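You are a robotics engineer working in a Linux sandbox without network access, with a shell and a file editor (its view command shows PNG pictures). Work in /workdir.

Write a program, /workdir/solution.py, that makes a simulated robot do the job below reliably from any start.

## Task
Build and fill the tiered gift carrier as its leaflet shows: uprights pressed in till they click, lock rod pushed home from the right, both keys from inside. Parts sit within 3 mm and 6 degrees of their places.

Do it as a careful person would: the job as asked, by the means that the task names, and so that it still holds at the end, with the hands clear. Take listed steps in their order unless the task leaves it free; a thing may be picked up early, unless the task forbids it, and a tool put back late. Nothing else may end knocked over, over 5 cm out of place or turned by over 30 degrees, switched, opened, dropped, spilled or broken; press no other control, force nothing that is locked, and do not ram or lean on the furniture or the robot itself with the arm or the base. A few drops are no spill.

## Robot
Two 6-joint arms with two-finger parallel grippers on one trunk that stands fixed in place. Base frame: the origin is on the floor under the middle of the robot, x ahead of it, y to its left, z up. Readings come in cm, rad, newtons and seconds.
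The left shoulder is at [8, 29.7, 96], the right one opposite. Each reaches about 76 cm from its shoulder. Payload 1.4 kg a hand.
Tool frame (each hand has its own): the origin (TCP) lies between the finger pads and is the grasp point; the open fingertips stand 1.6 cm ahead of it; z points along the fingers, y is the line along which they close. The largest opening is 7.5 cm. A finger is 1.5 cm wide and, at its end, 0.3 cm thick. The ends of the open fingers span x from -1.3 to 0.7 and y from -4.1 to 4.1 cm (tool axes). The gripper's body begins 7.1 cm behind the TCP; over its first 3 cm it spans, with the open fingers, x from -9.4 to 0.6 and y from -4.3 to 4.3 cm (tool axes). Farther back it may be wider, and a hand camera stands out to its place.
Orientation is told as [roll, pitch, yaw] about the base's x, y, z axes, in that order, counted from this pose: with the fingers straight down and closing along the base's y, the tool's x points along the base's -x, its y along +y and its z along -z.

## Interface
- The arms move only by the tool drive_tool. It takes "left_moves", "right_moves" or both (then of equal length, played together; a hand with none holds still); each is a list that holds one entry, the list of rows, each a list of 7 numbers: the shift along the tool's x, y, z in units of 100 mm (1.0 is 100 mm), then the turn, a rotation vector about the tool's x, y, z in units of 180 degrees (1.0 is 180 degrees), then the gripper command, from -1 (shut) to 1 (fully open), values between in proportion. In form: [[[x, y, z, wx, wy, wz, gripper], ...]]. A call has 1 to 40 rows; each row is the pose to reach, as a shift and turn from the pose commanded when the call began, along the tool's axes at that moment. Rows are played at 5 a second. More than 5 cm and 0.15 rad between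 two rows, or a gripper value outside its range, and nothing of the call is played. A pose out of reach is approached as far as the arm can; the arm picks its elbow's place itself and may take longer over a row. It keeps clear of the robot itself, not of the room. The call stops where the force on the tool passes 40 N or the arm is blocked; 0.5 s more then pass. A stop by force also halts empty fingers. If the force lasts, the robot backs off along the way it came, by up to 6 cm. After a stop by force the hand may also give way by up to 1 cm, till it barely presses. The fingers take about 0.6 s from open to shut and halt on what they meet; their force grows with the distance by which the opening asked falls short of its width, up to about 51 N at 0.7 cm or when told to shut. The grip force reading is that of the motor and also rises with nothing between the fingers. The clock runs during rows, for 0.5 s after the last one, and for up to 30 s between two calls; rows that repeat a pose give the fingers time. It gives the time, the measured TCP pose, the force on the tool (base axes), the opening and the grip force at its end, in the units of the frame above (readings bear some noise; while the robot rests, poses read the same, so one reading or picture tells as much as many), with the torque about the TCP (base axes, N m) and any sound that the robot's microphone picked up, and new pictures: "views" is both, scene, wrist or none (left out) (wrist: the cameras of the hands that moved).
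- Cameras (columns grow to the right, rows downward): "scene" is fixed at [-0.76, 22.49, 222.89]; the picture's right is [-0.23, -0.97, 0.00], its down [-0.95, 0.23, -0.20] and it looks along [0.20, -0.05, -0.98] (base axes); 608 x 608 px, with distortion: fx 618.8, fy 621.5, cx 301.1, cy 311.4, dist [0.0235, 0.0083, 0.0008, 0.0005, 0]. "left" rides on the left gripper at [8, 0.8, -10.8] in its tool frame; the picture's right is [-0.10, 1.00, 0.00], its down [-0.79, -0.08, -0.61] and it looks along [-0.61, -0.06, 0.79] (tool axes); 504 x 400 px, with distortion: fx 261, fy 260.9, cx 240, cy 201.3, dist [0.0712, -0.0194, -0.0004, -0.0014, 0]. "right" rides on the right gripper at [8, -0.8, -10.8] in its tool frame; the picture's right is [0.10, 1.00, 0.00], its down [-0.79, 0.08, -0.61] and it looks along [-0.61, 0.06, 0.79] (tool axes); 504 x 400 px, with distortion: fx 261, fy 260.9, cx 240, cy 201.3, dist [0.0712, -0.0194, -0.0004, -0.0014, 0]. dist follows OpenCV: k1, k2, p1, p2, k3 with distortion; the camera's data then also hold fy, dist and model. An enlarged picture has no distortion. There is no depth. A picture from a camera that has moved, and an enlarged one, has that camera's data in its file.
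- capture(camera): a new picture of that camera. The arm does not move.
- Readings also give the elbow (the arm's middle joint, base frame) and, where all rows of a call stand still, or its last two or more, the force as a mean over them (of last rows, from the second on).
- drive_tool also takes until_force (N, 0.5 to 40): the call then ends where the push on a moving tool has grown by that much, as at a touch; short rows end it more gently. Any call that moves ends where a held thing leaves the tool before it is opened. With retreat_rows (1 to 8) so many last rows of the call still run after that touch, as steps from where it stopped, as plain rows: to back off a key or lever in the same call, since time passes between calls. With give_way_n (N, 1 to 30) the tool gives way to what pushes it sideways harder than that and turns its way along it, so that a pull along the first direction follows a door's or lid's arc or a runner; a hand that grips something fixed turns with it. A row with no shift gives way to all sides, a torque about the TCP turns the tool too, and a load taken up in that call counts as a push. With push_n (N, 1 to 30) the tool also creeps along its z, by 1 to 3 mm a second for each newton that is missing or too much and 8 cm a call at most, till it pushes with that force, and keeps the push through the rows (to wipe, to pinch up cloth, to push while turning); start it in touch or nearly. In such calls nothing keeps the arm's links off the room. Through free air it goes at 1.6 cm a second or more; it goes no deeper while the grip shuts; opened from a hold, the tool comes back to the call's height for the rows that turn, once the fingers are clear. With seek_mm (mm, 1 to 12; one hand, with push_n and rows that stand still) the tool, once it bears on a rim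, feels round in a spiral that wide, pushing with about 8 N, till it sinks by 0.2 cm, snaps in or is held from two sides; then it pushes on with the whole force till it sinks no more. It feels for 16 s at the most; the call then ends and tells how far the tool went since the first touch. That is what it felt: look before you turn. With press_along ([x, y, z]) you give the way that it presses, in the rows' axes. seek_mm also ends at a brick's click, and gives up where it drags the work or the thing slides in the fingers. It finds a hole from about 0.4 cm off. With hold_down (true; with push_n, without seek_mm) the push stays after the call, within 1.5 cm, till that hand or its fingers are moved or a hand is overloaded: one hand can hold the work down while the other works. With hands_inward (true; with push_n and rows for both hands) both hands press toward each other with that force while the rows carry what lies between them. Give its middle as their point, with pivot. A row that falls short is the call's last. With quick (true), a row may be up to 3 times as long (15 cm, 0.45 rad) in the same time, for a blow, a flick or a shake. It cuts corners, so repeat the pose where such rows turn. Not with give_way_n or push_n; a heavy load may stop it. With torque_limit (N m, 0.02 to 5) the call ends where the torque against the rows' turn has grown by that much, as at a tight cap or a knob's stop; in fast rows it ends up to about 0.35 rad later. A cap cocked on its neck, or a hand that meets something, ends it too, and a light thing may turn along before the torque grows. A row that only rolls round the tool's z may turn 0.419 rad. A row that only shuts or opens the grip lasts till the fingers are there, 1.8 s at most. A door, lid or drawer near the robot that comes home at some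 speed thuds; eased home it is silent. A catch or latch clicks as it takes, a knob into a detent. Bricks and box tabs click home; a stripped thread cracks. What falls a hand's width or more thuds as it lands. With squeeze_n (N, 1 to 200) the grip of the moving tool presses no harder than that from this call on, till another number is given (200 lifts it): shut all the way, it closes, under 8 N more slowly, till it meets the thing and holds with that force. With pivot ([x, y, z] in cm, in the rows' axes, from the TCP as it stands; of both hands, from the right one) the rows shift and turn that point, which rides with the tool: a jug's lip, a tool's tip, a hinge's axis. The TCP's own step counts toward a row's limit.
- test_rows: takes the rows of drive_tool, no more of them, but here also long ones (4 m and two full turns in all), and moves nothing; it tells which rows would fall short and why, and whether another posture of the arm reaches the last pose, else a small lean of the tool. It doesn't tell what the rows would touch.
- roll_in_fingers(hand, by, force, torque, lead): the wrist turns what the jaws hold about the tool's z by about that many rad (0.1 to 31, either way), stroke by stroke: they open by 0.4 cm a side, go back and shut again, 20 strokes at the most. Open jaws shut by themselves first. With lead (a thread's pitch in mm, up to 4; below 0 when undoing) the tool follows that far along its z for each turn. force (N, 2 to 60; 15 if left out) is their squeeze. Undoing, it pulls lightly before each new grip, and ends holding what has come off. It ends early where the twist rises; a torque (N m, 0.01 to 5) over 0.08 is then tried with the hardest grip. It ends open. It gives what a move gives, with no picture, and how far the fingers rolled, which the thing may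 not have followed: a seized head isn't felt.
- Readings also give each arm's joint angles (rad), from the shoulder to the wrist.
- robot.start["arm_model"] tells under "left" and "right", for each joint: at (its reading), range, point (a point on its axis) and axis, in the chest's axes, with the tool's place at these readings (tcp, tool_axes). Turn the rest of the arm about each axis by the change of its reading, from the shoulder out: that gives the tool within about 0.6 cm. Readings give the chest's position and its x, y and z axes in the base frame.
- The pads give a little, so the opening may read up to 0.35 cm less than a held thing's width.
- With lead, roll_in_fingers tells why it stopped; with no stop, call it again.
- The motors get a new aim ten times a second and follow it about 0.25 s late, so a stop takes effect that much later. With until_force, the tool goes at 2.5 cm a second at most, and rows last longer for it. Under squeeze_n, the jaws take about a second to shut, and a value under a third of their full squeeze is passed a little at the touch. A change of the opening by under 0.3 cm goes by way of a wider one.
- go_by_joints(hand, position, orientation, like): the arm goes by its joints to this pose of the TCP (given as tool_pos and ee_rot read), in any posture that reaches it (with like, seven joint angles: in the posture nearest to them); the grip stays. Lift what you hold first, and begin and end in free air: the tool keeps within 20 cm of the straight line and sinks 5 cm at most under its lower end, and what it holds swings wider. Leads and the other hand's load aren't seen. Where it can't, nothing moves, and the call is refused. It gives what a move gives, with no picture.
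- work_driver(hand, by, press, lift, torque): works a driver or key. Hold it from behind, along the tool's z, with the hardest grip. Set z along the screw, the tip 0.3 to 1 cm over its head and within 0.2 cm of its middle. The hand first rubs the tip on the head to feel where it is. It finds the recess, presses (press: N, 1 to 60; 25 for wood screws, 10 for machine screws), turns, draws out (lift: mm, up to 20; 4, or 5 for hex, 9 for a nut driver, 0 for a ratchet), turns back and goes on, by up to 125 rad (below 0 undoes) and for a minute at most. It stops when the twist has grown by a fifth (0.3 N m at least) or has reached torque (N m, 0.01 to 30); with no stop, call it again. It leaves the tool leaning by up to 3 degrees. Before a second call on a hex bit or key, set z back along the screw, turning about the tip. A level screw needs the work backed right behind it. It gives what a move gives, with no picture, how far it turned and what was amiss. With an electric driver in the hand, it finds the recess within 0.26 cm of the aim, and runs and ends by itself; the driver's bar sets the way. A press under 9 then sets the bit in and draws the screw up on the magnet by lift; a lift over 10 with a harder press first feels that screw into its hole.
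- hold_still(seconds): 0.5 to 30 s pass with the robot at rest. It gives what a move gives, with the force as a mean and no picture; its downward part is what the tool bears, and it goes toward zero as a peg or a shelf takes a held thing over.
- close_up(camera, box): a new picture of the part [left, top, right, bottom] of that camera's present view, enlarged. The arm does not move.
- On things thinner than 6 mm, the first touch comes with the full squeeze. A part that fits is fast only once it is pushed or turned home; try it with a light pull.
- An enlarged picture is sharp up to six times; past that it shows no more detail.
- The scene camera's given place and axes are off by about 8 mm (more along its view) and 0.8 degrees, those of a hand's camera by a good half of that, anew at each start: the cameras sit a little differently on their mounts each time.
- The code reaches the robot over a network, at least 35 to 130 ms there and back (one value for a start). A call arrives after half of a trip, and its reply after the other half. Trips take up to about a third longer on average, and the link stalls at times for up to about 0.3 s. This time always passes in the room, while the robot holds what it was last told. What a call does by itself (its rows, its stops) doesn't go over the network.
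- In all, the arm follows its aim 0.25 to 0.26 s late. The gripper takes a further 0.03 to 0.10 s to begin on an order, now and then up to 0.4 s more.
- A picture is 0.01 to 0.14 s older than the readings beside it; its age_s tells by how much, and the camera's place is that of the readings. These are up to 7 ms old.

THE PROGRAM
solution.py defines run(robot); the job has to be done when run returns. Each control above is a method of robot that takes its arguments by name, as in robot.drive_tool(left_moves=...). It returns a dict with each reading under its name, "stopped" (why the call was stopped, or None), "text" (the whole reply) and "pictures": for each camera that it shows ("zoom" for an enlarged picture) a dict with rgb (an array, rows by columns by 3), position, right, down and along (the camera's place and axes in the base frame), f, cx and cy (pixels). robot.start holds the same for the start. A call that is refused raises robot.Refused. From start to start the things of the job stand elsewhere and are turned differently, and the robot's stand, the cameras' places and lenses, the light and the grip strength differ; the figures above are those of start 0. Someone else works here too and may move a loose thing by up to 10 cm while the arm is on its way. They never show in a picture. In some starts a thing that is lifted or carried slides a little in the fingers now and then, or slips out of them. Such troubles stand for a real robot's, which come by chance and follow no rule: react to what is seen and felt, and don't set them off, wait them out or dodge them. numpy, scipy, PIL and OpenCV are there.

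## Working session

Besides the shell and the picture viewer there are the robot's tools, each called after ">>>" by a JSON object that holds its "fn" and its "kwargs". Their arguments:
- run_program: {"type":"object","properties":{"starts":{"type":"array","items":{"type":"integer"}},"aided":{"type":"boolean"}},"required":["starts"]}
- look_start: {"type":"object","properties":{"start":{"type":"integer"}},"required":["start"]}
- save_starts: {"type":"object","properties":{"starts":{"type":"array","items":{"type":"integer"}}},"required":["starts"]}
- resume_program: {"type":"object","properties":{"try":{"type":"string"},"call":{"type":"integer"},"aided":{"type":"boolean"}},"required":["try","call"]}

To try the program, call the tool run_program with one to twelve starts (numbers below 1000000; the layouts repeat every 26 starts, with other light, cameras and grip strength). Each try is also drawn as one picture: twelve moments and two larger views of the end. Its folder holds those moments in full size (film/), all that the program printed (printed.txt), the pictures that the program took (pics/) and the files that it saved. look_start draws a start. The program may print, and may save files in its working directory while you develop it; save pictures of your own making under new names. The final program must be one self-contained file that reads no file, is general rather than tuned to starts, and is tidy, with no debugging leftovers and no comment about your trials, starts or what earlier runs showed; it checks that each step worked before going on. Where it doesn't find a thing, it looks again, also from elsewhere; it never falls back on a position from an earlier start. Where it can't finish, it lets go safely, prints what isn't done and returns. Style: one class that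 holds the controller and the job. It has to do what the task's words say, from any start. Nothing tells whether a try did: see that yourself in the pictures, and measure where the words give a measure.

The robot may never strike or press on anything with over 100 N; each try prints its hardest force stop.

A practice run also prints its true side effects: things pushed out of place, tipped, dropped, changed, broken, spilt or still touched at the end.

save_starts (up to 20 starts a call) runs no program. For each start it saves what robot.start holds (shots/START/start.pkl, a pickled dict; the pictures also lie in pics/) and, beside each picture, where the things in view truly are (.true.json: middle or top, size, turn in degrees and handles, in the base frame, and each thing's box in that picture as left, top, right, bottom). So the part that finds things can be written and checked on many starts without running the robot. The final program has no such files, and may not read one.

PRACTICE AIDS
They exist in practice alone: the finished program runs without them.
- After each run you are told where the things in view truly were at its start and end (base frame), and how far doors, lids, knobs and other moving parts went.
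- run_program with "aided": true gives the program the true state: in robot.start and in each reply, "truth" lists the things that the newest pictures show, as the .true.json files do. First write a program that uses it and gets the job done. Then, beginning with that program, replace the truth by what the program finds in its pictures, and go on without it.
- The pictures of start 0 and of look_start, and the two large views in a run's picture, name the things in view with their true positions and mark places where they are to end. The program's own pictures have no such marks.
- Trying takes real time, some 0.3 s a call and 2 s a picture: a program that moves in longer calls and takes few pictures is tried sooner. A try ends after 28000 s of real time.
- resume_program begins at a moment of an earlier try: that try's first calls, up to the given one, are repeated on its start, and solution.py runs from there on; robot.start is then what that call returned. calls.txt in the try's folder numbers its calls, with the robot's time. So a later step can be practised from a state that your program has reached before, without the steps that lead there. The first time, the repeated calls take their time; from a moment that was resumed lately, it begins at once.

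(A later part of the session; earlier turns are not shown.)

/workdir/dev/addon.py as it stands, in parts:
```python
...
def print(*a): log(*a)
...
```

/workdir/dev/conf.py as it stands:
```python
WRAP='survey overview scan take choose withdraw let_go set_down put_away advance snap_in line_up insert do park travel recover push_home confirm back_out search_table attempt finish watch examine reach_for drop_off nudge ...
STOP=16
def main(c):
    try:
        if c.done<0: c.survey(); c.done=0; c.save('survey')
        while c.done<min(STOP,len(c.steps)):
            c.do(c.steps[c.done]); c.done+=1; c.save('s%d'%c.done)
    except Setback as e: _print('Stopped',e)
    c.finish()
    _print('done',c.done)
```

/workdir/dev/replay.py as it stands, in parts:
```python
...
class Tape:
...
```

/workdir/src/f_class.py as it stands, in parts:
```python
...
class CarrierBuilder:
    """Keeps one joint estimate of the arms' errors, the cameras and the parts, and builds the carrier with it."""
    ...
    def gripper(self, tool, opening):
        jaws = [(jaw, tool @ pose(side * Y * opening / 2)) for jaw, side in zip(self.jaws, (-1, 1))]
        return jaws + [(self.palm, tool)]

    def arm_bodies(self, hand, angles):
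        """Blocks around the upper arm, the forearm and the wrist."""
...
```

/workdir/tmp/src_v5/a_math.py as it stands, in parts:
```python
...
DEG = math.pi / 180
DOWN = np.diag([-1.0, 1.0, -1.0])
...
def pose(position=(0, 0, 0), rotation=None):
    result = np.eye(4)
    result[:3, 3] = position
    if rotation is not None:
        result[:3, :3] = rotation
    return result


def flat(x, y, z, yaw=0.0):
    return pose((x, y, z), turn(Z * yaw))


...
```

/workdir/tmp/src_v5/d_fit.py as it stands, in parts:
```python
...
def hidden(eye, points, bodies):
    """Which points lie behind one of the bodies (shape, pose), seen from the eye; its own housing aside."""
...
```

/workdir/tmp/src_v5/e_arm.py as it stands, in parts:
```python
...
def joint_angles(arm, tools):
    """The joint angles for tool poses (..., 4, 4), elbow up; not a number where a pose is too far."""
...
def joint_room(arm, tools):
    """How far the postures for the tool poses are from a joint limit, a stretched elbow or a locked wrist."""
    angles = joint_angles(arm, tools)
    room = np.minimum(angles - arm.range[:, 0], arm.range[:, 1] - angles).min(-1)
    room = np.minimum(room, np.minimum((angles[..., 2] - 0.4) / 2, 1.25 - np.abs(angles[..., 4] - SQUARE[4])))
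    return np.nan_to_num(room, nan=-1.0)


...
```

```bash
cd /workdir && sed -n 270,480p src/j_job.py
```

```text
                self.loosen(step.part, self.pose_of(step.part), (0.03, 0.03, 0), (0, 0, 0.2))
        if hand.load:
            self.loosen(hand.load, self.pose_of(hand), (0.1, 0.02, 0.1), (0.3, 2, 0.3))

    def lag(self, hand, step, goal, nose):
        """How far the load's leading corners are from where the goal has them, in the base's axes."""
        site = self.site(step)
        return (apply(self.tool_for(hand, site @ goal), nose) - apply(self.pose_of(hand), nose)) @ site[:3, :3]

    def pass_gate(self, hand, step, gate, goal, way, lined_up):
        """Line the load up at a gate and take it on to the next."""
        kind, clicks = hand.load.kind, self.clicks
        for number in range(4):
            if number or not lined_up:
                self.line_up(hand, step, gate, way, 0.15)
            site, start, nose = self.site(step), hand.aim, self.nose(hand, goal, way)
            tool, pressed = self.tool_for(hand, site @ goal), step.kind == 'upright'
            if step.kind == 'key':
                self.feel(hand, self.pose_of(hand), -Z, 0.6, 0.8)
                self.aim_at(hand, shifted(hand.aim, 0.3 * Z))
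                tool[2, 3] = self.pose_of(hand)[2, 3]
            through = self.advance(hand, tool, site[:3, :3] @ way, nose.mean(0), 0.45 if pressed else 0.15, kind.engaged)
            if through and pressed:
                self.snap_in(hand, nose.mean(0), clicks)
            self.shaken(hand)
            if through and step.kind in TIERS:
                point = apply(self.pose_of(hand), nose.mean(0))
                self.pin(hand, point, site[:3, 0], -self.lag(hand, step, goal, nose).mean(0)[0])
            if self.clicks > clicks and pressed:
                return
            if through and not pressed:
                self.watch(hand, nose)
                if (self.lag(hand, step, goal, nose) @ way).max() < kind.engaged + 0.15:
                    return
            self.aim_at(hand, start, 0.8)
        raise Setback('it does not go in')

    def insert(self, plan, step):
        """Take the load in through the gates of its path, from outside or from where it already is, and let go."""
        hand, part, path = plan.hand, plan.part, plan.path
        way = np.round(unit(path[-1][:3, 3] - path[-2][:3, 3]))
        if plan.astray:
            gates = [gate for gate in path[1:-2] if self.lag(hand, step, gate, np.zeros(3)) @ way > 0] + path[-2:]
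        else:
            self.travel(hand, self.tool_for(hand, self.site(step) @ path[0]))
            self.shaken(hand)
            self.check_load(hand)
            self.line_up(hand, step, path[0], way, 0.4)
            gates = path[1:]
        try:
            for gate, goal in zip(gates, gates[1:]):
                hand.guides = [hole for hole in step.holes if apply(gate, part.shape.hull)[:, 0].min() < hole[0] - 1]
                aside = np.cross(self.lag(hand, step, gate, self.nose(hand, gate, way)), way)
                self.pass_gate(hand, step, gate, goal, way, gate is not gates[0] and np.abs(aside).max() < 0.15)
        except Setback:
            self.back_out(hand, step, path[0], -way)
            raise
        finally:
            hand.guides = []
        step.seat = min((step.place @ twin for twin in part.kind.twins), key=lambda place: apart(place, path[-1])[1])
        step.part = part
        self.let_go(hand, self.base, self.site(step) @ (path[-1] if step.kind == 'key' else step.seat))

    def back_out(self, hand, step, gate, way):
        """Take the load straight back out as far as a gate; what won't come out is let go where it is."""
        if self.holds(hand):
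            heading, distance = self.site(step)[:3, :3] @ way, self.lag(hand, step, gate, np.zeros(3)) @ way
            with suppress(Setback):
                if self.advance(hand, shifted(self.pose_of(hand), distance * heading), heading, slack=0.5, enough=1.2):
                    return
            self.let_go(hand, self.base, self.pose_of(hand.load))

    def freedoms(self, step):
        """The ways in which a part may miss its place: a frame, and shifts along and turns about its axes."""
        shape = step.part.shape
        frame = self.site(step) @ step.place @ pose(shape.middle)
        if step.part.kind.pushes:
            return frame, (0.3, 0.03, 0.01), (0, 0, 3 * (step.kind == 'key'))
        return frame, 0.3, np.array([20, 20, 20 * (step.kind != 'tin')]) / shape.radius

    def examine(self, hand, step):
        """Find out afresh how a part sits in its place; tell whether the pictures show it."""
        part, scores = step.part, np.zeros(2)
        for camera in (hand.camera, self.scene):
            view = self.picture(camera, self.around(part))
            self.study(view, self.base, (0.5, 0.5, 0), (0, 0, 2))
            if camera is hand.camera:
                self.loosen(part, *self.freedoms(step))
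            self.see(view, [part])
            scores += self.agreement([part])
        return scores[0] >= 0.5 * scores[1]

    def misfit(self, step):
        """How far a part's middle is from its place, by how much its corners differ in height, and how it is turned."""
        shape, error = step.part.shape, inverse(self.site(step)) @ self.pose_of(step.part)
        offsets = apply(error, shape.hull) - apply(step.seat, shape.hull)
        return (apply(error, shape.middle) - apply(step.seat, shape.middle), np.ptp(offsets[:, 2]),
                turn_of(error @ inverse(step.seat))[2])

    def nudge(self, hand, start, end, way, press, aside):
        """Push with the fingertips from one pose to another and on to a stop, bear to one side, and come back."""
        self.close_in(hand, shifted(start, -0.6 * way), 0.15, TIP * Z, way)
        free = hand.aim
        self.feel(hand, start, way, press, 0.5 * (end[:3, 3] - start[:3, 3]) @ way)
        self.feel(hand, end, way, press, 1.2)
        if np.linalg.norm(aside) > 0.2:
            self.aim_at(hand, shifted(hand.aim, aside), 0.3)
        self.aim_at(hand, free, 0.8)

    def push_home(self, step):
        """Push a part to its stop with the tips of the shut jaws; a key is squared up against its upright as well."""
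        part, site = step.part, self.site(step)
        way = site[:3, :3] @ unit(-step.path[-1] * (1, 1, 0))
        frames = [site @ step.place @ twin for twin in part.kind.twins]
        leg = self.make_leg(part, part.kind.pushes, frames, [0.3 * way, -2 * way, 2 * Z - 2 * way], 0.0, 0.0, 0.0)
        parked = [[0.5 * (apart(self.pose_of(hand), site)[0] > 40)] for hand in self.hands]
        hand, tool, frame = self.best_of(leg, self.grip_costs(part, part.kind.pushes) + parked)
        part.failed.append((hand, inverse(frame) @ tool))
        tool, back = inverse(site) @ tool, part.shape.middle + inverse(site @ step.seat)[:3, :3] @ -way * part.shape.radius
        self.park(self.other(hand))
        self.travel(hand, shifted(site @ tool, 2 * Z - 2 * way), 0.0)
        for press in (0.9, 1.2, 1.2, 1.4, 1.4):
            self.examine(hand, step)
            (offset, _, yaw), site = self.misfit(step), self.site(step)
            if press > 1 and abs(offset[0]) < 0.15 and abs(yaw) < 3 * DEG:
                break
            start = shifted(site @ tool, apply(self.pose_of(part), back) - apply(site @ step.seat, back))
            self.nudge(hand, start, site @ tool, way, press, np.clip(9 * yaw, -0.9, 0.9) * np.cross(Z, way))
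            self.attach(part, self.base, site @ step.seat, 0.04, 0.3)
            self.shaken(hand)
        self.withdraw(hand)

    def confirm(self, step):
        """See from a good viewpoint that a part sits in its place, unless it has clicked in."""
        part = step.part
        hand = min(self.hands, key=lambda hand: apart(self.pose_of(hand), self.pose_of(part))[0])
        if step.kind != 'upright':
            with suppress(Setback):
                self.travel(hand, self.vantage(hand, part, freedom(*self.freedoms(step))), 6.0)
            shown = self.examine(hand, step) or step.kind == 'rod'
            offset, tilt, yaw = self.misfit(step)
            if part.kind.pushes and shown:
                if abs(offset[0]) > 0.28 or abs(yaw) > 5.5 * DEG:
                    raise Setback('it is not home')
            elif not shown or np.linalg.norm(offset[:2]) > 0.6 or max(offset[2], tilt) > 0.45:
                step.part, part.known = None, shown
                raise Setback('it does not sit in its place')
        shift, swing = part.kind.play
        self.attach(part, self.base, self.site(step) @ step.seat, (shift, shift, 0.03), (0.2, 0.2, swing))
        if step.kind == 'upright':
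            for camera in (hand.camera, self.scene):
                self.look(camera, self.around(part), self.base)
        step.done = True

    # ------------------------------------------------------------ the job

    def attempt(self, step):
        for number in range(4):
            if step.part is None:
                plan = self.choose(step, number == 0)
                try:
                    self.take(plan)
                    self.set_down(plan.hand, plan.goal) if plan.staged else self.insert(plan, step)
                except Setback:
                    plan.part.failed.append((plan.hand, plan.grip.tool))
                    raise
        if step.part is None:
            raise Setback('no grip serves')
        if step.part.kind.pushes:
            self.push_home(step)
        self.confirm(step)

    def do(self, step):
        for number in range(8):
            try:
                if number or self.lost():
                    self.recover()
                return self.attempt(step)
            except Setback as trouble:
                print(f'{step.name}: {trouble}')
        raise Setback(f'the {step.name} could not be fitted')

    def finish(self):
        """Leave the hands empty and clear of the work."""
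        for way_out in (self.put_away, self.put_away, self.drop_off):
            for hand in self.hands:
                with suppress(Setback):
                    if hand.load:
                        way_out(hand)
        for hand in self.hands * 3:
            try:
                self.park(hand)
            except Setback:
                with suppress(Setback):
                    self.withdraw(hand)

    def build(self):
        try:
            self.survey()
            for step in self.steps:
                self.do(step)
        except Setback as trouble:
            print(f'Stopped: {trouble}')
        self.finish()
        missing = [step.name for step in self.steps if not step.done]
        print('Not done: ' + ', '.join(missing) if missing else 'The carrier is built.')


def run(robot):
    CarrierBuilder(robot).build()
```

```bash
cd /workdir && cat dev/addon.py && cat tmp/park.py && cat tmp/ident.py
```

```text
# development add-on: logging, overlays, checkpoints (never part of the final program)
import glob,pickle,time,os,sys,traceback,json
np.set_printoptions(precision=2,suppress=True,linewidth=190)
_lib=open('/workdir/dev/lib.py').read().split('\n',2)[2]; exec(_lib); np.set_printoptions(precision=2,suppress=True,linewidth=190)
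LOG=open('log.txt','a',buffering=1); T0=time.time()
RAW=open('raw.pkl','ab')
_print=print
def log(*a): _print(*a,file=LOG)
class Spy:
    def __init__(s,robot,n=0): s.r=robot; s.n=n; s.start=robot.start; s.Refused=robot.Refused; s.last=s.arm=robot.start; s.time=robot.start['time']
    def __getattr__(s,name):
        f=getattr(s.r,name)
        def call(**kw):
            s.n+=1; s.last=f(**kw); s.time=s.last.get('time',s.time)
            if 'left_tool_pos' in s.last: s.arm=s.last
            pickle.dump(dict(n=s.n,name=name,kw=kw,r={k:v for k,v in s.last.items() if k!='pictures'},cams={k:camera_frame(p) for k,p in (s.last.get('pictures') or {}).items()}),RAW); RAW.flush()
            return s.last
        return call
def f3(v): return '['+' '.join('%.2f'%x for x in np.ravel(v))+']'
def rel(F): return f3(F[:3,3])+f3(turn_of(F)/DEG)
class Dev(CarrierBuilder):
    depth=0
    def say(s,*a): log('%4d %6.1f %4.0f '%(s.robot.n,s.robot.time,time.time()-T0)+'  '*s.depth+' '.join(map(str,a)))
    def play(s,hand,aims,opening=None,**o):
        r0=hand.reading; a0=hand.aim
        try: CarrierBuilder.play(s,hand,aims,opening,**o)
        finally: s.report(hand,aims,o,r0,a0)
    def report(s,hand,aims,o,r0,a0):
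        R=s.robot.arm
        pickle.dump(dict(n=s.robot.n,name='aim',hand=hand.name,aim=hand.aim,a0=a0,r0=r0,reading=hand.reading,q=hand.angles,load=hand.load and hand.load.name,rows=len(aims)),RAW)
        extra=[l for l in R['text'].split('\n') if not l.startswith(('time','left','right','chest'))]
        s.say('mv',hand.name[0],len(aims),'cmd',f3(aims[-1][:3,3]-a0[:3,3]),'got',f3(hand.reading[:3,3]-r0[:3,3]),'lead',f3(hand.aim[:3,3]-hand.reading[:3,3]),'F',np.round(R[hand.name+'_contact_force'],1),'op %.2f/%.2f'%(hand.opening,hand.asked),','.join(o),' | '.join(extra)[:170],s.off(hand))
    def off(s,hand):
        a=getattr(s,'adv',None)
        if not a: return ''
        tool,point=a; B=s.pose_of(s.base)[:3,:3].T
        return 'nose'+f3(B@(apply(s.pose_of(hand),point)-apply(tool,point)))+f3(B@turn_of(s.pose_of(hand)[:3,:3]@tool[:3,:3].T)/DEG)
    def see(s,view,nodes,*a,**k):
        if not nodes: return
        t=time.time(); before=[inverse(s.pose_of(view.camera))@s.pose_of(n) for n in nodes]
        CarrierBuilder.see(s,view,nodes,*a,**k)
        txt=' '.join('%s:%.2f/%d(%.1f)'%(getattr(n,'name','jaw'),n.match,n.amount,10*np.linalg.norm(apply(b,n.shape.middle)-apply(inverse(view.frame)@s.pose_of(n),n.shape.middle))) for n,b in zip(nodes,before) if n.amount)
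        s.say('see',view.camera.name,'f%d'%view.f,'%.1fs'%(time.time()-t),txt)
        known=[p for p in s.parts if p.known and not any(p is n for n in nodes)]
        im=draw(view,s.bodies(list(nodes)+known),[b for h in s.hands for b in s.robot_bodies(h)] if hasattr(nodes[0],'name') else [])
        cv2.putText(im,'%d %s'%(s.robot.n,view.camera.name),(4,16),0,0.55,(0,255,255),2)
        cv2.imwrite('v%04d.jpg'%view.n,im)
    def picture(s,camera,points=None):
        before=[h.reading for h in s.hands]; view=CarrierBuilder.picture(s,camera,points); view.n=s.robot.n
        if camera.parent:
            d=apart(camera.parent.reading@camera.local,camera_frame(s.robot.last['pictures']['zoom']))
            if d[0]>0.35: s.say('DRIFT %.2f %.2f'%(d[0],d[1]/DEG))
        if s.robot.last.get('truth'): s.truth=[t for t in getattr(s,'truth',[]) if t['name'] not in [u['name'] for u in s.robot.last['truth']]]+s.robot.last['truth']
        return view
    def reconsider(s,view,prior,w,good,f):
        r=CarrierBuilder.reconsider(s,view,prior,w,good,f)
        if r is not prior: s.say('RETHOUGHT','arm' if good<0.75 else w[0].name)
        return r
    def pin(s,hand,p,d,miss):
        s.say('PIN %.2f'%miss); CarrierBuilder.pin(s,hand,p,d,miss)
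    def save(s,tag):
        s.note(s.robot.hold_still(seconds=0.5))
        robot=s.robot; s.robot=None; reply=getattr(s,'reply',None); s.reply=None
        pickle.dump(dict(d=s.__dict__,n=robot.n,start={k:v for k,v in robot.start.items()}),open('ck_%04d_%s.pkl'%(robot.n,tag),'wb')); s.robot=robot; s.reply=reply
        open('/workdir/dev/index.txt','a').write(json.dumps([robot.time,robot.arm['left_tool_pos'],robot.arm['right_tool_pos'],os.path.abspath('ck_%04d_%s.pkl'%(robot.n,tag))])+'\n')
def wrap(name):
    def method(s,*a,**k):
        args=[getattr(x,'name',None) or (getattr(x,'part',None) and x.part.name) or (f3(x[:3,3]) if getattr(x,'shape',0)==(4,4) else '') for x in a]
        s.say('>'+name,*args); s.depth+=1
        if name=='advance': s.adv=(a[1],a[3] if len(a)>3 else (0,0,0))
        try: r=getattr(CarrierBuilder,name)(s,*a,**k)
        except Setback as e: s.say('SETBACK',e); raise
        finally:
            s.depth-=1
            if name=='advance': s.adv=None
        if name=='choose': s.say('plan',r and (r.hand.name,'cost %.2f'%r.cost,'staged' if r.staged else '','w',r.grip.width,'z',f3(r.pick[:3,2])))
        elif r is not None and name not in QUIET: s.say('<'+name,r if not isinstance(r,float) else '%.2f'%r)
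        if name in AFTER: AFTER[name](s,*a)
        return r
    setattr(Dev,name,method)
def after_line(s,hand,step,place,*a):
    part=hand.load; s.say('off',rel(inverse(place)@inverse(s.site(step))@s.pose_of(part)),'held',rel(inverse(s.pose_of(hand))@s.pose_of(part)))
def after_watch(s,hand,*a):
    part=hand.load; T=getattr(s,'truth',[]); b=[t for t in T if t['name']=='carrier base']; s.tb=b[0] if b else getattr(s,'tb',None)
    m=apply(s.pose_of(part),part.shape.middle); L=[np.array(t['centre']) for t in T if (from_truth(t) or [0])[0]==part.name]
    if not L or not s.tb: return
    B=s.pose_of(s.base); t=min(L,key=lambda l:np.linalg.norm(l-m)); e=(m-B[:3,3])-(t-np.r_[s.tb['centre'][:2],74])
    J=s.rates_of(part)-s.rates_of(s.base); J=B[:3,:3].T@(J[:3]+np.cross(J[3:].T,m).T)
    s.say('ERR',part.name,f3(e@B[:3,:3]),'sd',f3(np.sqrt(np.diag(J@s.doubt@J.T))),'world',f3(m-t))
def after_do(s,step):
    s.say('DONE',step.name,getattr(s,'mis','[]'))
def misfit(s,step):
    o,t,a=CarrierBuilder.misfit(s,step); s.mis=f3(o)+'tilt %.2f yaw %.1f'%(t,a/DEG); s.say('misfit',s.mis); return o,t,a
Dev.misfit=misfit
def print(*a): log(*a)
AFTER=dict(line_up=after_line,do=after_do,watch=after_watch); QUIET=('travel','park')
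exec(open('/workdir/dev/conf.py').read())
for _n in WRAP:
    if hasattr(CarrierBuilder,_n): wrap(_n)
def run(robot):
    st=robot.start
    if st['time']>0:
        rows=[json.loads(l) for l in open('/workdir/dev/index.txt')]
        path=[r[3] for r in rows if abs(r[0]-st['time'])<0.3 and np.abs(np.r_[r[1],r[2]]-np.r_[st['left_tool_pos'],st['right_tool_pos']]).max()<0.08][-1]
        ck=pickle.load(open(path,'rb')); c=Dev.__new__(Dev); c.__dict__=ck['d']; c.robot=Spy(robot,ck['n']); c.robot.start=ck['start']; c.depth=0
        refresh(c); c.note(st); log('resumed',path)
    else:
        c=Dev(Spy(robot)); c.done=-1
    try: main(c)
    except Exception: traceback.print_exc(file=LOG); _print(traceback.format_exc()[-150:])
def refresh(c):
    c.kinds,old,c.steps=all_kinds(),c.steps,leaflet()
    for p in c.parts: p.kind=c.kinds[p.name]; p.shape=p.kind.shape
    for k,(a,b) in enumerate(zip(c.steps,old)):
        if hasattr(b,'part'): a.part,a.seat,a.done=b.part,b.seat,b.done
        elif k<c.done:
            a.part=min((p for p in c.parts if p.name==a.kind),key=lambda p:apart(c.pose_of(p),c.pose_of(c.base)@a.place)[0]); a.done=True
            a.seat=min((a.place@t for t in a.part.kind.twins),key=lambda F:apart(c.pose_of(c.base)@F,c.pose_of(a.part))[1])
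            c.attach(a.part,c.base,c.pose_of(c.base)@a.seat,0.05,0.3)
    f=CarrierBuilder(c.robot); c.links,c.palm,c.jaws=f.links,f.palm,f.jaws
    for k,v in f.__dict__.items(): c.__dict__.setdefault(k,v)
    for a,b in zip(c.hands+c.parts,f.hands+f.parts):
        for k,v in b.__dict__.items(): a.__dict__.setdefault(k,v)
exec(open('/workdir/dev/replay.py').read())
t=Tape('029_start56'); c=CarrierBuilder(t)
cams=[(-8,72,150),(4,74,144),(8,80,139),(23,51,168),(-19,50,201),(-62,110,187),(15,83,196),(12,-85,142),(-55,-86,210),(16,-35,185),(3,34,218)]
P=np.array([(x,y,z) for x in range(28,60,4) for y in range(-40,41,4) for z in (75,88)],float); w=np.exp(-(P[:,1]/25)**2)
print(cams)
for hd in (45,65,90,115,135):
  for r,z,tilt in ((25,100,0),(18,92,0),(25,105,60),(36,100,0)):
    row=[]
    for cam in cams:
        h=c.hands[int(cam[1]<0)]; foot=h.arm.points[0]
        T=flat(*foot[:2],z,hd*DEG*h.side)@pose(X*r,turn(-Y*tilt*DEG)@DOWN)
        q=joint_angles(h.arm,T); B=c.gripper(T,5)+c.arm_bodies(h,q)
        row.append((hidden(np.array(cam,float),P,B)*w).sum()/w.sum())
    print(hd,r,z,tilt,'room %.2f'%joint_room(h.arm,T),'elbow',chain(h.arm,q)[2][2].round(),np.round(100*np.array(row)).astype(int))
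# statistics of true and false sightings in the survey views
exec(open('/workdir/dev/replay.py').read()); import sys
from scipy.linalg import eigh
def feats(view,shape,F,others):
    e=visible_edges(view,[(shape,F)],others)
    if len(e.owner)<8: return 0,0,0
    st,tr=edge_steps(view,e,1.5); s=tr*(np.abs(st)<1.5); w=e.weight; m=(w*s).sum()/max(w.sum(),5)
    M=(e.normals*w[:,None]).T@e.normals; S=(e.normals*(w*s)[:,None]).T@e.normals
    return m,eigh(S+m*np.eye(2),M+np.eye(2))[0][0],w.sum()
def area(view,col,shape,F,names,others):
    ins=np.zeros(col.shape,np.uint8)
    for piece in shape.pieces: cv2.fillConvexPoly(ins,cv2.convexHull(project(view,apply(F,piece))[0].round().astype(np.int32)),1)
    px=view.f/project(view,apply(F,shape.middle))[1]; away=cv2.distanceTransform(1-ins,cv2.DIST_L2,3)/px
    want=np.isin(col,[list(COLOURS).index(n) for n in names]); band=(away>0.25)&(away<1.0)
    return want[ins>0].mean() if ins.any() else 0,want[band].mean() if band.any() else 0,(col[band]>1).mean() if band.any() else 0
out=[]
for run in sys.argv[2:]:
    t=Tape(run); c=CarrierBuilder(t); n1=int(os.path.basename(sorted(glob.glob(t.d+'/ck_*'))[0]).split('_')[1]); T=t.truth(n1)
    L=[(k,apply(F,c.kinds[k].shape.middle)) for k,F in filter(None,map(from_truth,T))]
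    for n,cam in [x for x in t.shots() if 2<x[0]<n1][:7]:
        v=t.view(c,n); col=colour_map(v,74); sorts={(p.name,*p.colours):p for p in c.parts}
        for sort,p in sorts.items():
            for q,F in sightings(v,col,p.kind,p.kind.rest,p.colours,74,c.screens()):
                m=apply(F,p.shape.middle); d=min([np.linalg.norm((m-l)[:2]) for k,l in L if k==p.name]+[99]); near=min(L,key=lambda x:np.linalg.norm(m-x[1]))
                out.append(dict(run=run,n=n,cam=cam,kind=p.name,q=q,d=d,near=near[0],dn=np.linalg.norm(m-near[1]),f=feats(v,p.shape,F,c.screens()),a=area(v,col,p.shape,F,p.colours,()),shown=in_picture(v,apply(F,p.shape.hull)).mean(),m=m,F=F))
pickle.dump(out,open(sys.argv[1],'wb'))
```

```bash
cd /workdir && python3 - <<'E'
exec(open('/workdir/dev/replay.py').read())
t=Tape('029_start56'); c=CarrierBuilder(t)
cams=[(-8,72,150),(4,74,144),(8,80,139),(23,51,168),(-19,50,201),(-62,110,187),(15,83,196),(12,-85,142),(-55,-86,210),(16,-35,185),(3,34,218),(0,22,222)]
P=np.array(list(product(range(28, 60, 4), range(-32, 33, 4), (75, 88))), float)
print(c.hands[0].arm.points[0], c.hands[0].arm.range, c.hands[1].arm.range)
for hd,r,z in ((90,25,100),(115,25,100),(130,32,96)):
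    row=[]
    for cam in cams:
        h=c.hands[int(cam[1]<0)]; foot=h.arm.points[0]
        T=flat(*foot[:2],z,hd*DEG*h.side)@pose(X*r,DOWN)
        q=joint_angles(h.arm,T); B=c.gripper(T,5)+c.arm_bodies(h,q)
        row.append(hidden(np.array(cam,float),P,B).mean())
    print(hd,r,z,T[:3,3],'room %.2f'%joint_room(h.arm,T),np.round(100*np.array(row)).astype(int))
E
cat dev/replay.py; cat dev/sub.py; cat tmp/id3.py
```

```text
[ 6.   30.01 91.91] [[-2.583  1.22 ]
 [-1.536  2.059]
 [ 0.035  3.054]
 [-1.536  1.536]
 [ 0.035  3.107]
 [-2.059  2.059]] [[-2.583  1.22 ]
 [-1.536  2.059]
 [ 0.035  3.054]
 [-1.536  1.536]
 [ 0.035  3.107]
 [-2.059  2.059]]
90 25 100 [  6.    55.01 100.  ] room 0.14 [71  6  0  0  2 71  0  0 32  0  0  0]
115 25 100 [ -4.565  52.668 100.   ] room 0.14 [10  0  0  0  1 53  0  0 20  0  0  0]
130 32 96 [-14.569  54.523  96.   ] room 0.23 [ 1  0  0  0  0 22  0  0  5  0  0  0]
# offline replay: Tape(run) is a robot that returns the recorded replies
exec(open('/workdir/dev/full.py').read())
class Tape:
    class Refused(Exception): pass
    def __init__(s,run):
        s.d=sorted(glob.glob('/workdir/runs/%s'%run) or glob.glob('/workdir/runs/%s*'%run))[0]; s.R=[e for e in raw(run) if e['name']!='aim']
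        class U(pickle.Unpickler):
            def find_class(q,m,n): return globals().get(n) or super().find_class(m,n)
        s.start=U(open(sorted(glob.glob(s.d+'/ck_*'))[0],'rb')).load()['start']; s.n=0
        fs=sorted(glob.glob(s.d+'/pics/*zoom.json'),key=lambda f:int(os.path.basename(f).split('_')[0])); cl=[e for e in s.R if e['name']=='close_up']
        s.pics={e['n']:f for e,f in zip(cl,fs[-len(cl):])}; s.by={e['n']:e for e in s.R}
    def pic(s,n):
        f=s.pics[n]; p=json.load(open(f)); p['rgb']=cv2.imread(f[:-4]+'png')[...,::-1]; return p
    def view(s,c,n):
        "notes the moves up to call n and gives its view"
        for k in range(s.n+1,n):
            if s.by[k]['name']!='close_up': c.note(s.by[k]['r'])
        s.n=n; name=s.by[n]['kw']['camera']; cam=c.scene if name=='scene' else [h.camera for h in c.hands if h.name==name][0]
        v=make_view(s.pic(n),c.pose_of(cam)); v.camera=cam; v.n=n; return v
    def shots(s): return [(n,s.by[n]['kw']['camera']) for n in s.pics]
    def truth(s,upto):
        out=[]
        for n in range(1,upto+1):
            for t in s.by[n]['r'].get('truth') or []:
                out=[o for o in out if o['name']!=t['name'] or np.linalg.norm(np.subtract(o['centre'],t['centre']))>1.5]+[t]
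        return out
def errors(c,T):
    out=[]
    for p in c.known():
        m=apply(c.pose_of(p),p.shape.middle); L=[apply(F,p.shape.middle) for k,F in filter(None,map(from_truth,T)) if k==p.name]
        if L: out.append('%s%s'%(p.name[:3],np.round(min((m-l for l in L),key=np.linalg.norm),1)))
    return ' '.join(out)
def scores(c): return ' '.join('%s%.2f'%(p.name[:3],p.match) for p in c.known() if p.amount>6)
def sub(p,*pairs):
    p='/workdir/'+p; s=open(p).read()
    for a,b in zip(pairs[::2],pairs[1::2]):
        assert s.count(a)==1,(p,a,s.count(a)); s=s.replace(a,b)
    open(p,'w').write(s)
import pickle,numpy as np
np.set_printoptions(precision=2,suppress=True,linewidth=200)
D=pickle.load(open('tmp/id1.pkl','rb'))+pickle.load(open('tmp/id2.pkl','rb'))
for run in set(e['run'] for e in D):
    U=[e for e in D if e['run']==run and e['kind']=='upright' and e['dn']>=4 and e['m'][0]<36 and e['q']>0.75]
    if not U: print('no U',run); continue
    u=max(U,key=lambda e:e['q'])['m']
    for e in D:
        if e['run']==run and np.linalg.norm(e['m']-u)<e['dn']: e['near']='upright'; e['dn']=np.linalg.norm(e['m']-u); e['d']=e['dn'] if e['kind']=='upright' else e['d']
for e in D: e['true']=e['d']<5.5 and e['near']==e['kind']
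def q2(e):
    m,w,a=e['f']; i,b,_=e['a']
    return (m+w)/2*(0.7+0.3*e['shown'])*min(1,0.5+i)*(1-b)*min(1,0.6+a/60)
for name,q in (('old',lambda e:e['q']),('new',q2)):
  print(name)
  for k in 'base round slotted lid bar upright rod finger tin key'.split():
    E=[e for e in D if e['kind']==k]; F=sorted([(round(q(e),2),e['near'][:3] if e['dn']<5.5 else '-') for e in E if not e['true']])[::-1]
    best=[]
    for e in sorted([e for e in E if e['true']],key=lambda e:-q(e)):
        if not any(b['run']==e['run'] and np.linalg.norm(b['m']-e['m'])<5 for b in best): best.append(e)
    lost=sum(any(o['true'] and o['run']==e['run'] and o['n']==e['n'] and np.linalg.norm(o['m']-e['m'])<5 and q(o)<q(e) for o in D) for e in E if not e['true'] and q(e)>0.55)
    print('%8s'%k,len(best),'best true',np.percentile([q(e) for e in best],[0,10,50]),'all true',np.percentile([q(e) for e in E if e['true']],[10,25,50]),'wins',lost,'false',' '.join('%.2f%s'%f for f in F[:7]),'n>.6',sum(f[0]>0.6 for f in F),'n>.7',sum(f[0]>0.7 for f in F))
for e in D:
    if not e['true'] and e['dn']>=5.5 and q2(e)>0.68: print(e['run'],e['n'],e['cam'],e['kind'],e['m'],np.array(e['f']),np.array(e['a']),round(q2(e),2))
```

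```bash
cd /workdir && python3 tmp/id3.py 2>&1 | tail -18 | cut -c1-230; cat tmp/routes.py | head -40
```

```text
 upright 37 best true [0.25 0.86 0.93] all true [0.52 0.78 0.86] wins 10 false 0.80bar 0.77bar 0.75bar 0.73- 0.72bar 0.72bar 0.71bar n>.6 57 n>.7 10
     rod 26 best true [0.4  0.53 0.94] all true [0.57 0.69 0.8 ] wins 0 false 0.88- 0.76- 0.75- 0.75- 0.74- 0.72- 0.71- n>.6 18 n>.7 7
  finger 62 best true [0.28 0.75 0.9 ] all true [0.42 0.62 0.81] wins 0 false 0.71rod 0.56- 0.55bar 0.54- 0.54- 0.53- 0.51- n>.6 1 n>.7 1
     tin 86 best true [0.23 0.87 0.96] all true [0.66 0.81 0.9 ] wins 1 false 0.78- 0.56- 0.55- 0.54- 0.53- 0.50- 0.49- n>.6 1 n>.7 1
     key 40 best true [0.12 0.9  0.95] all true [0.58 0.87 0.93] wins 0 false 0.53fin 0.52fin 0.51fin 0.49fin 0.48- 0.48- 0.47- n>.6 0 n>.7 0
029_start27 23 left rod [ 61.68 -46.79  74.49] [ 0.91  0.66 40.8 ] [0.4  0.02 0.03] 0.7
029_start57 13 right bar [60.57  3.37 74.53] [  0.93   0.7  109.4 ] [0.75 0.   0.02] 0.82
029_start60 15 right rod [ 67.57 -32.34  74.53] [ 0.99  0.99 41.49] [0.5  0.08 0.11] 0.71
029_start61 15 right rod [ 64.3  -30.87  74.47] [ 0.99  0.99 46.2 ] [0.48 0.01 0.08] 0.74
029_start63 15 right tin [52.59 48.67 75.09] [ 0.82  0.8  53.59] [0.72 0.03 0.03] 0.78
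029_start64 7 scene rod [58.47 -9.72 74.53] [ 0.98  0.93 52.66] [0.92 0.03 0.03] 0.72
025_start11 24 left rod [ 55.98 -31.21  74.51] [ 0.97  0.97 46.12] [0.49 0.09 0.13] 0.88
025_start8 8 scene rod [ 61.87 -33.17  74.54] [ 0.99  0.99 51.5 ] [0.8  0.03 0.03] 0.75
028_start29 9 scene rod [64.12 -5.51 74.53] [ 0.99  0.98 58.7 ] [0.87 0.02 0.02] 0.75
028_start36 13 right rod [ 57.99 -21.98  74.49] [ 0.8   0.8  47.68] [0.39 0.02 0.02] 0.7
028_start5 13 right upright [59.98 -3.66 74.54] [ 0.84  0.73 61.53] [0.56 0.07 0.08] 0.73
028_start5 15 right rod [ 53.82 -30.57  74.55] [ 0.98  0.98 50.08] [0.74 0.01 0.02] 0.76
027_start7 15 right upright [63.2  -3.31 74.62] [ 0.8   0.7  83.92] [0.62 0.06 0.14] 0.71
# offline: carry routes from checkpoints
exec(open('/workdir/dev/full.py').read()); import sys
from collections import defaultdict
S=defaultdict(list)
def put(c,h,T):
    h.reading=h.aim=c.reading_for(h,T); h.angles=joint_angles(h.arm,h.reading); h.errors=error_twists(h.arm,h.angles)
for run in sys.argv[2:]:
    for k in map(int,sys.argv[1].split(',')):
        if not glob.glob('/workdir/runs/%s/ck_*_%s.pkl'%(run,'s%d'%k if k else 'survey')): continue
        c=ck('/workdir/runs/%s/ck_*_%s.pkl'%(run,'s%d'%k if k else 'survey')); step=c.steps[k]
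        f=CarrierBuilder(c.robot)
        for kk,v in f.__dict__.items(): c.__dict__.setdefault(kk,v)
        for a,b in zip(c.hands+c.parts,f.hands+f.parts):
            for kk,v in b.__dict__.items(): a.__dict__.setdefault(kk,v)
        if hasattr(c,'mark_out') and c.area is None: c.mark_out()
        p=c.choose(step,False)
        if p.staged: continue
        h=p.hand; o=c.other(h); put(c,o,flat(4,55*o.side,100,90*DEG*o.side)@pose(rotation=DOWN))
        T=shifted(p.pick,2.5*Z); put(c,h,T); c.attach(p.part,h,T@inverse(p.grip.tool),0.1,1); h.load=p.part; h.opening=h.asked=p.grip.width
        t=time.time()
        try: path=c.route(h,joint_angles(h.arm,c.tool_for(h,c.site(step)@p.path[0])))
        except Setback as e: print(run,k,e); continue
        dt=time.time()-t; P=np.array([chain(h.arm,q)[0][:3,3] for q in path]); g=c.path_gaps(h,path,c.obstacles(h))
        S[step.kind].append((len(P)/5,P[:,2].max()-74,P[:,2].mean()-74,P[:len(P)//2,2].max()-74,P[-1,2]-74,P[:,0].min(),P[:,0].max(),g[len(g)//4:-len(g)//4].min(),dt))
for k,v in S.items(): print('%8s'%k,len(v),'time,maxh,meanh,firsthalf,endh,xmin,xmax,gap,cpu: med',np.median(v,0).round(1),'max',np.max(v,0).round(1),'xmin %.0f gap %.1f'%tuple(np.min(v,0)[[5,7]]))
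```

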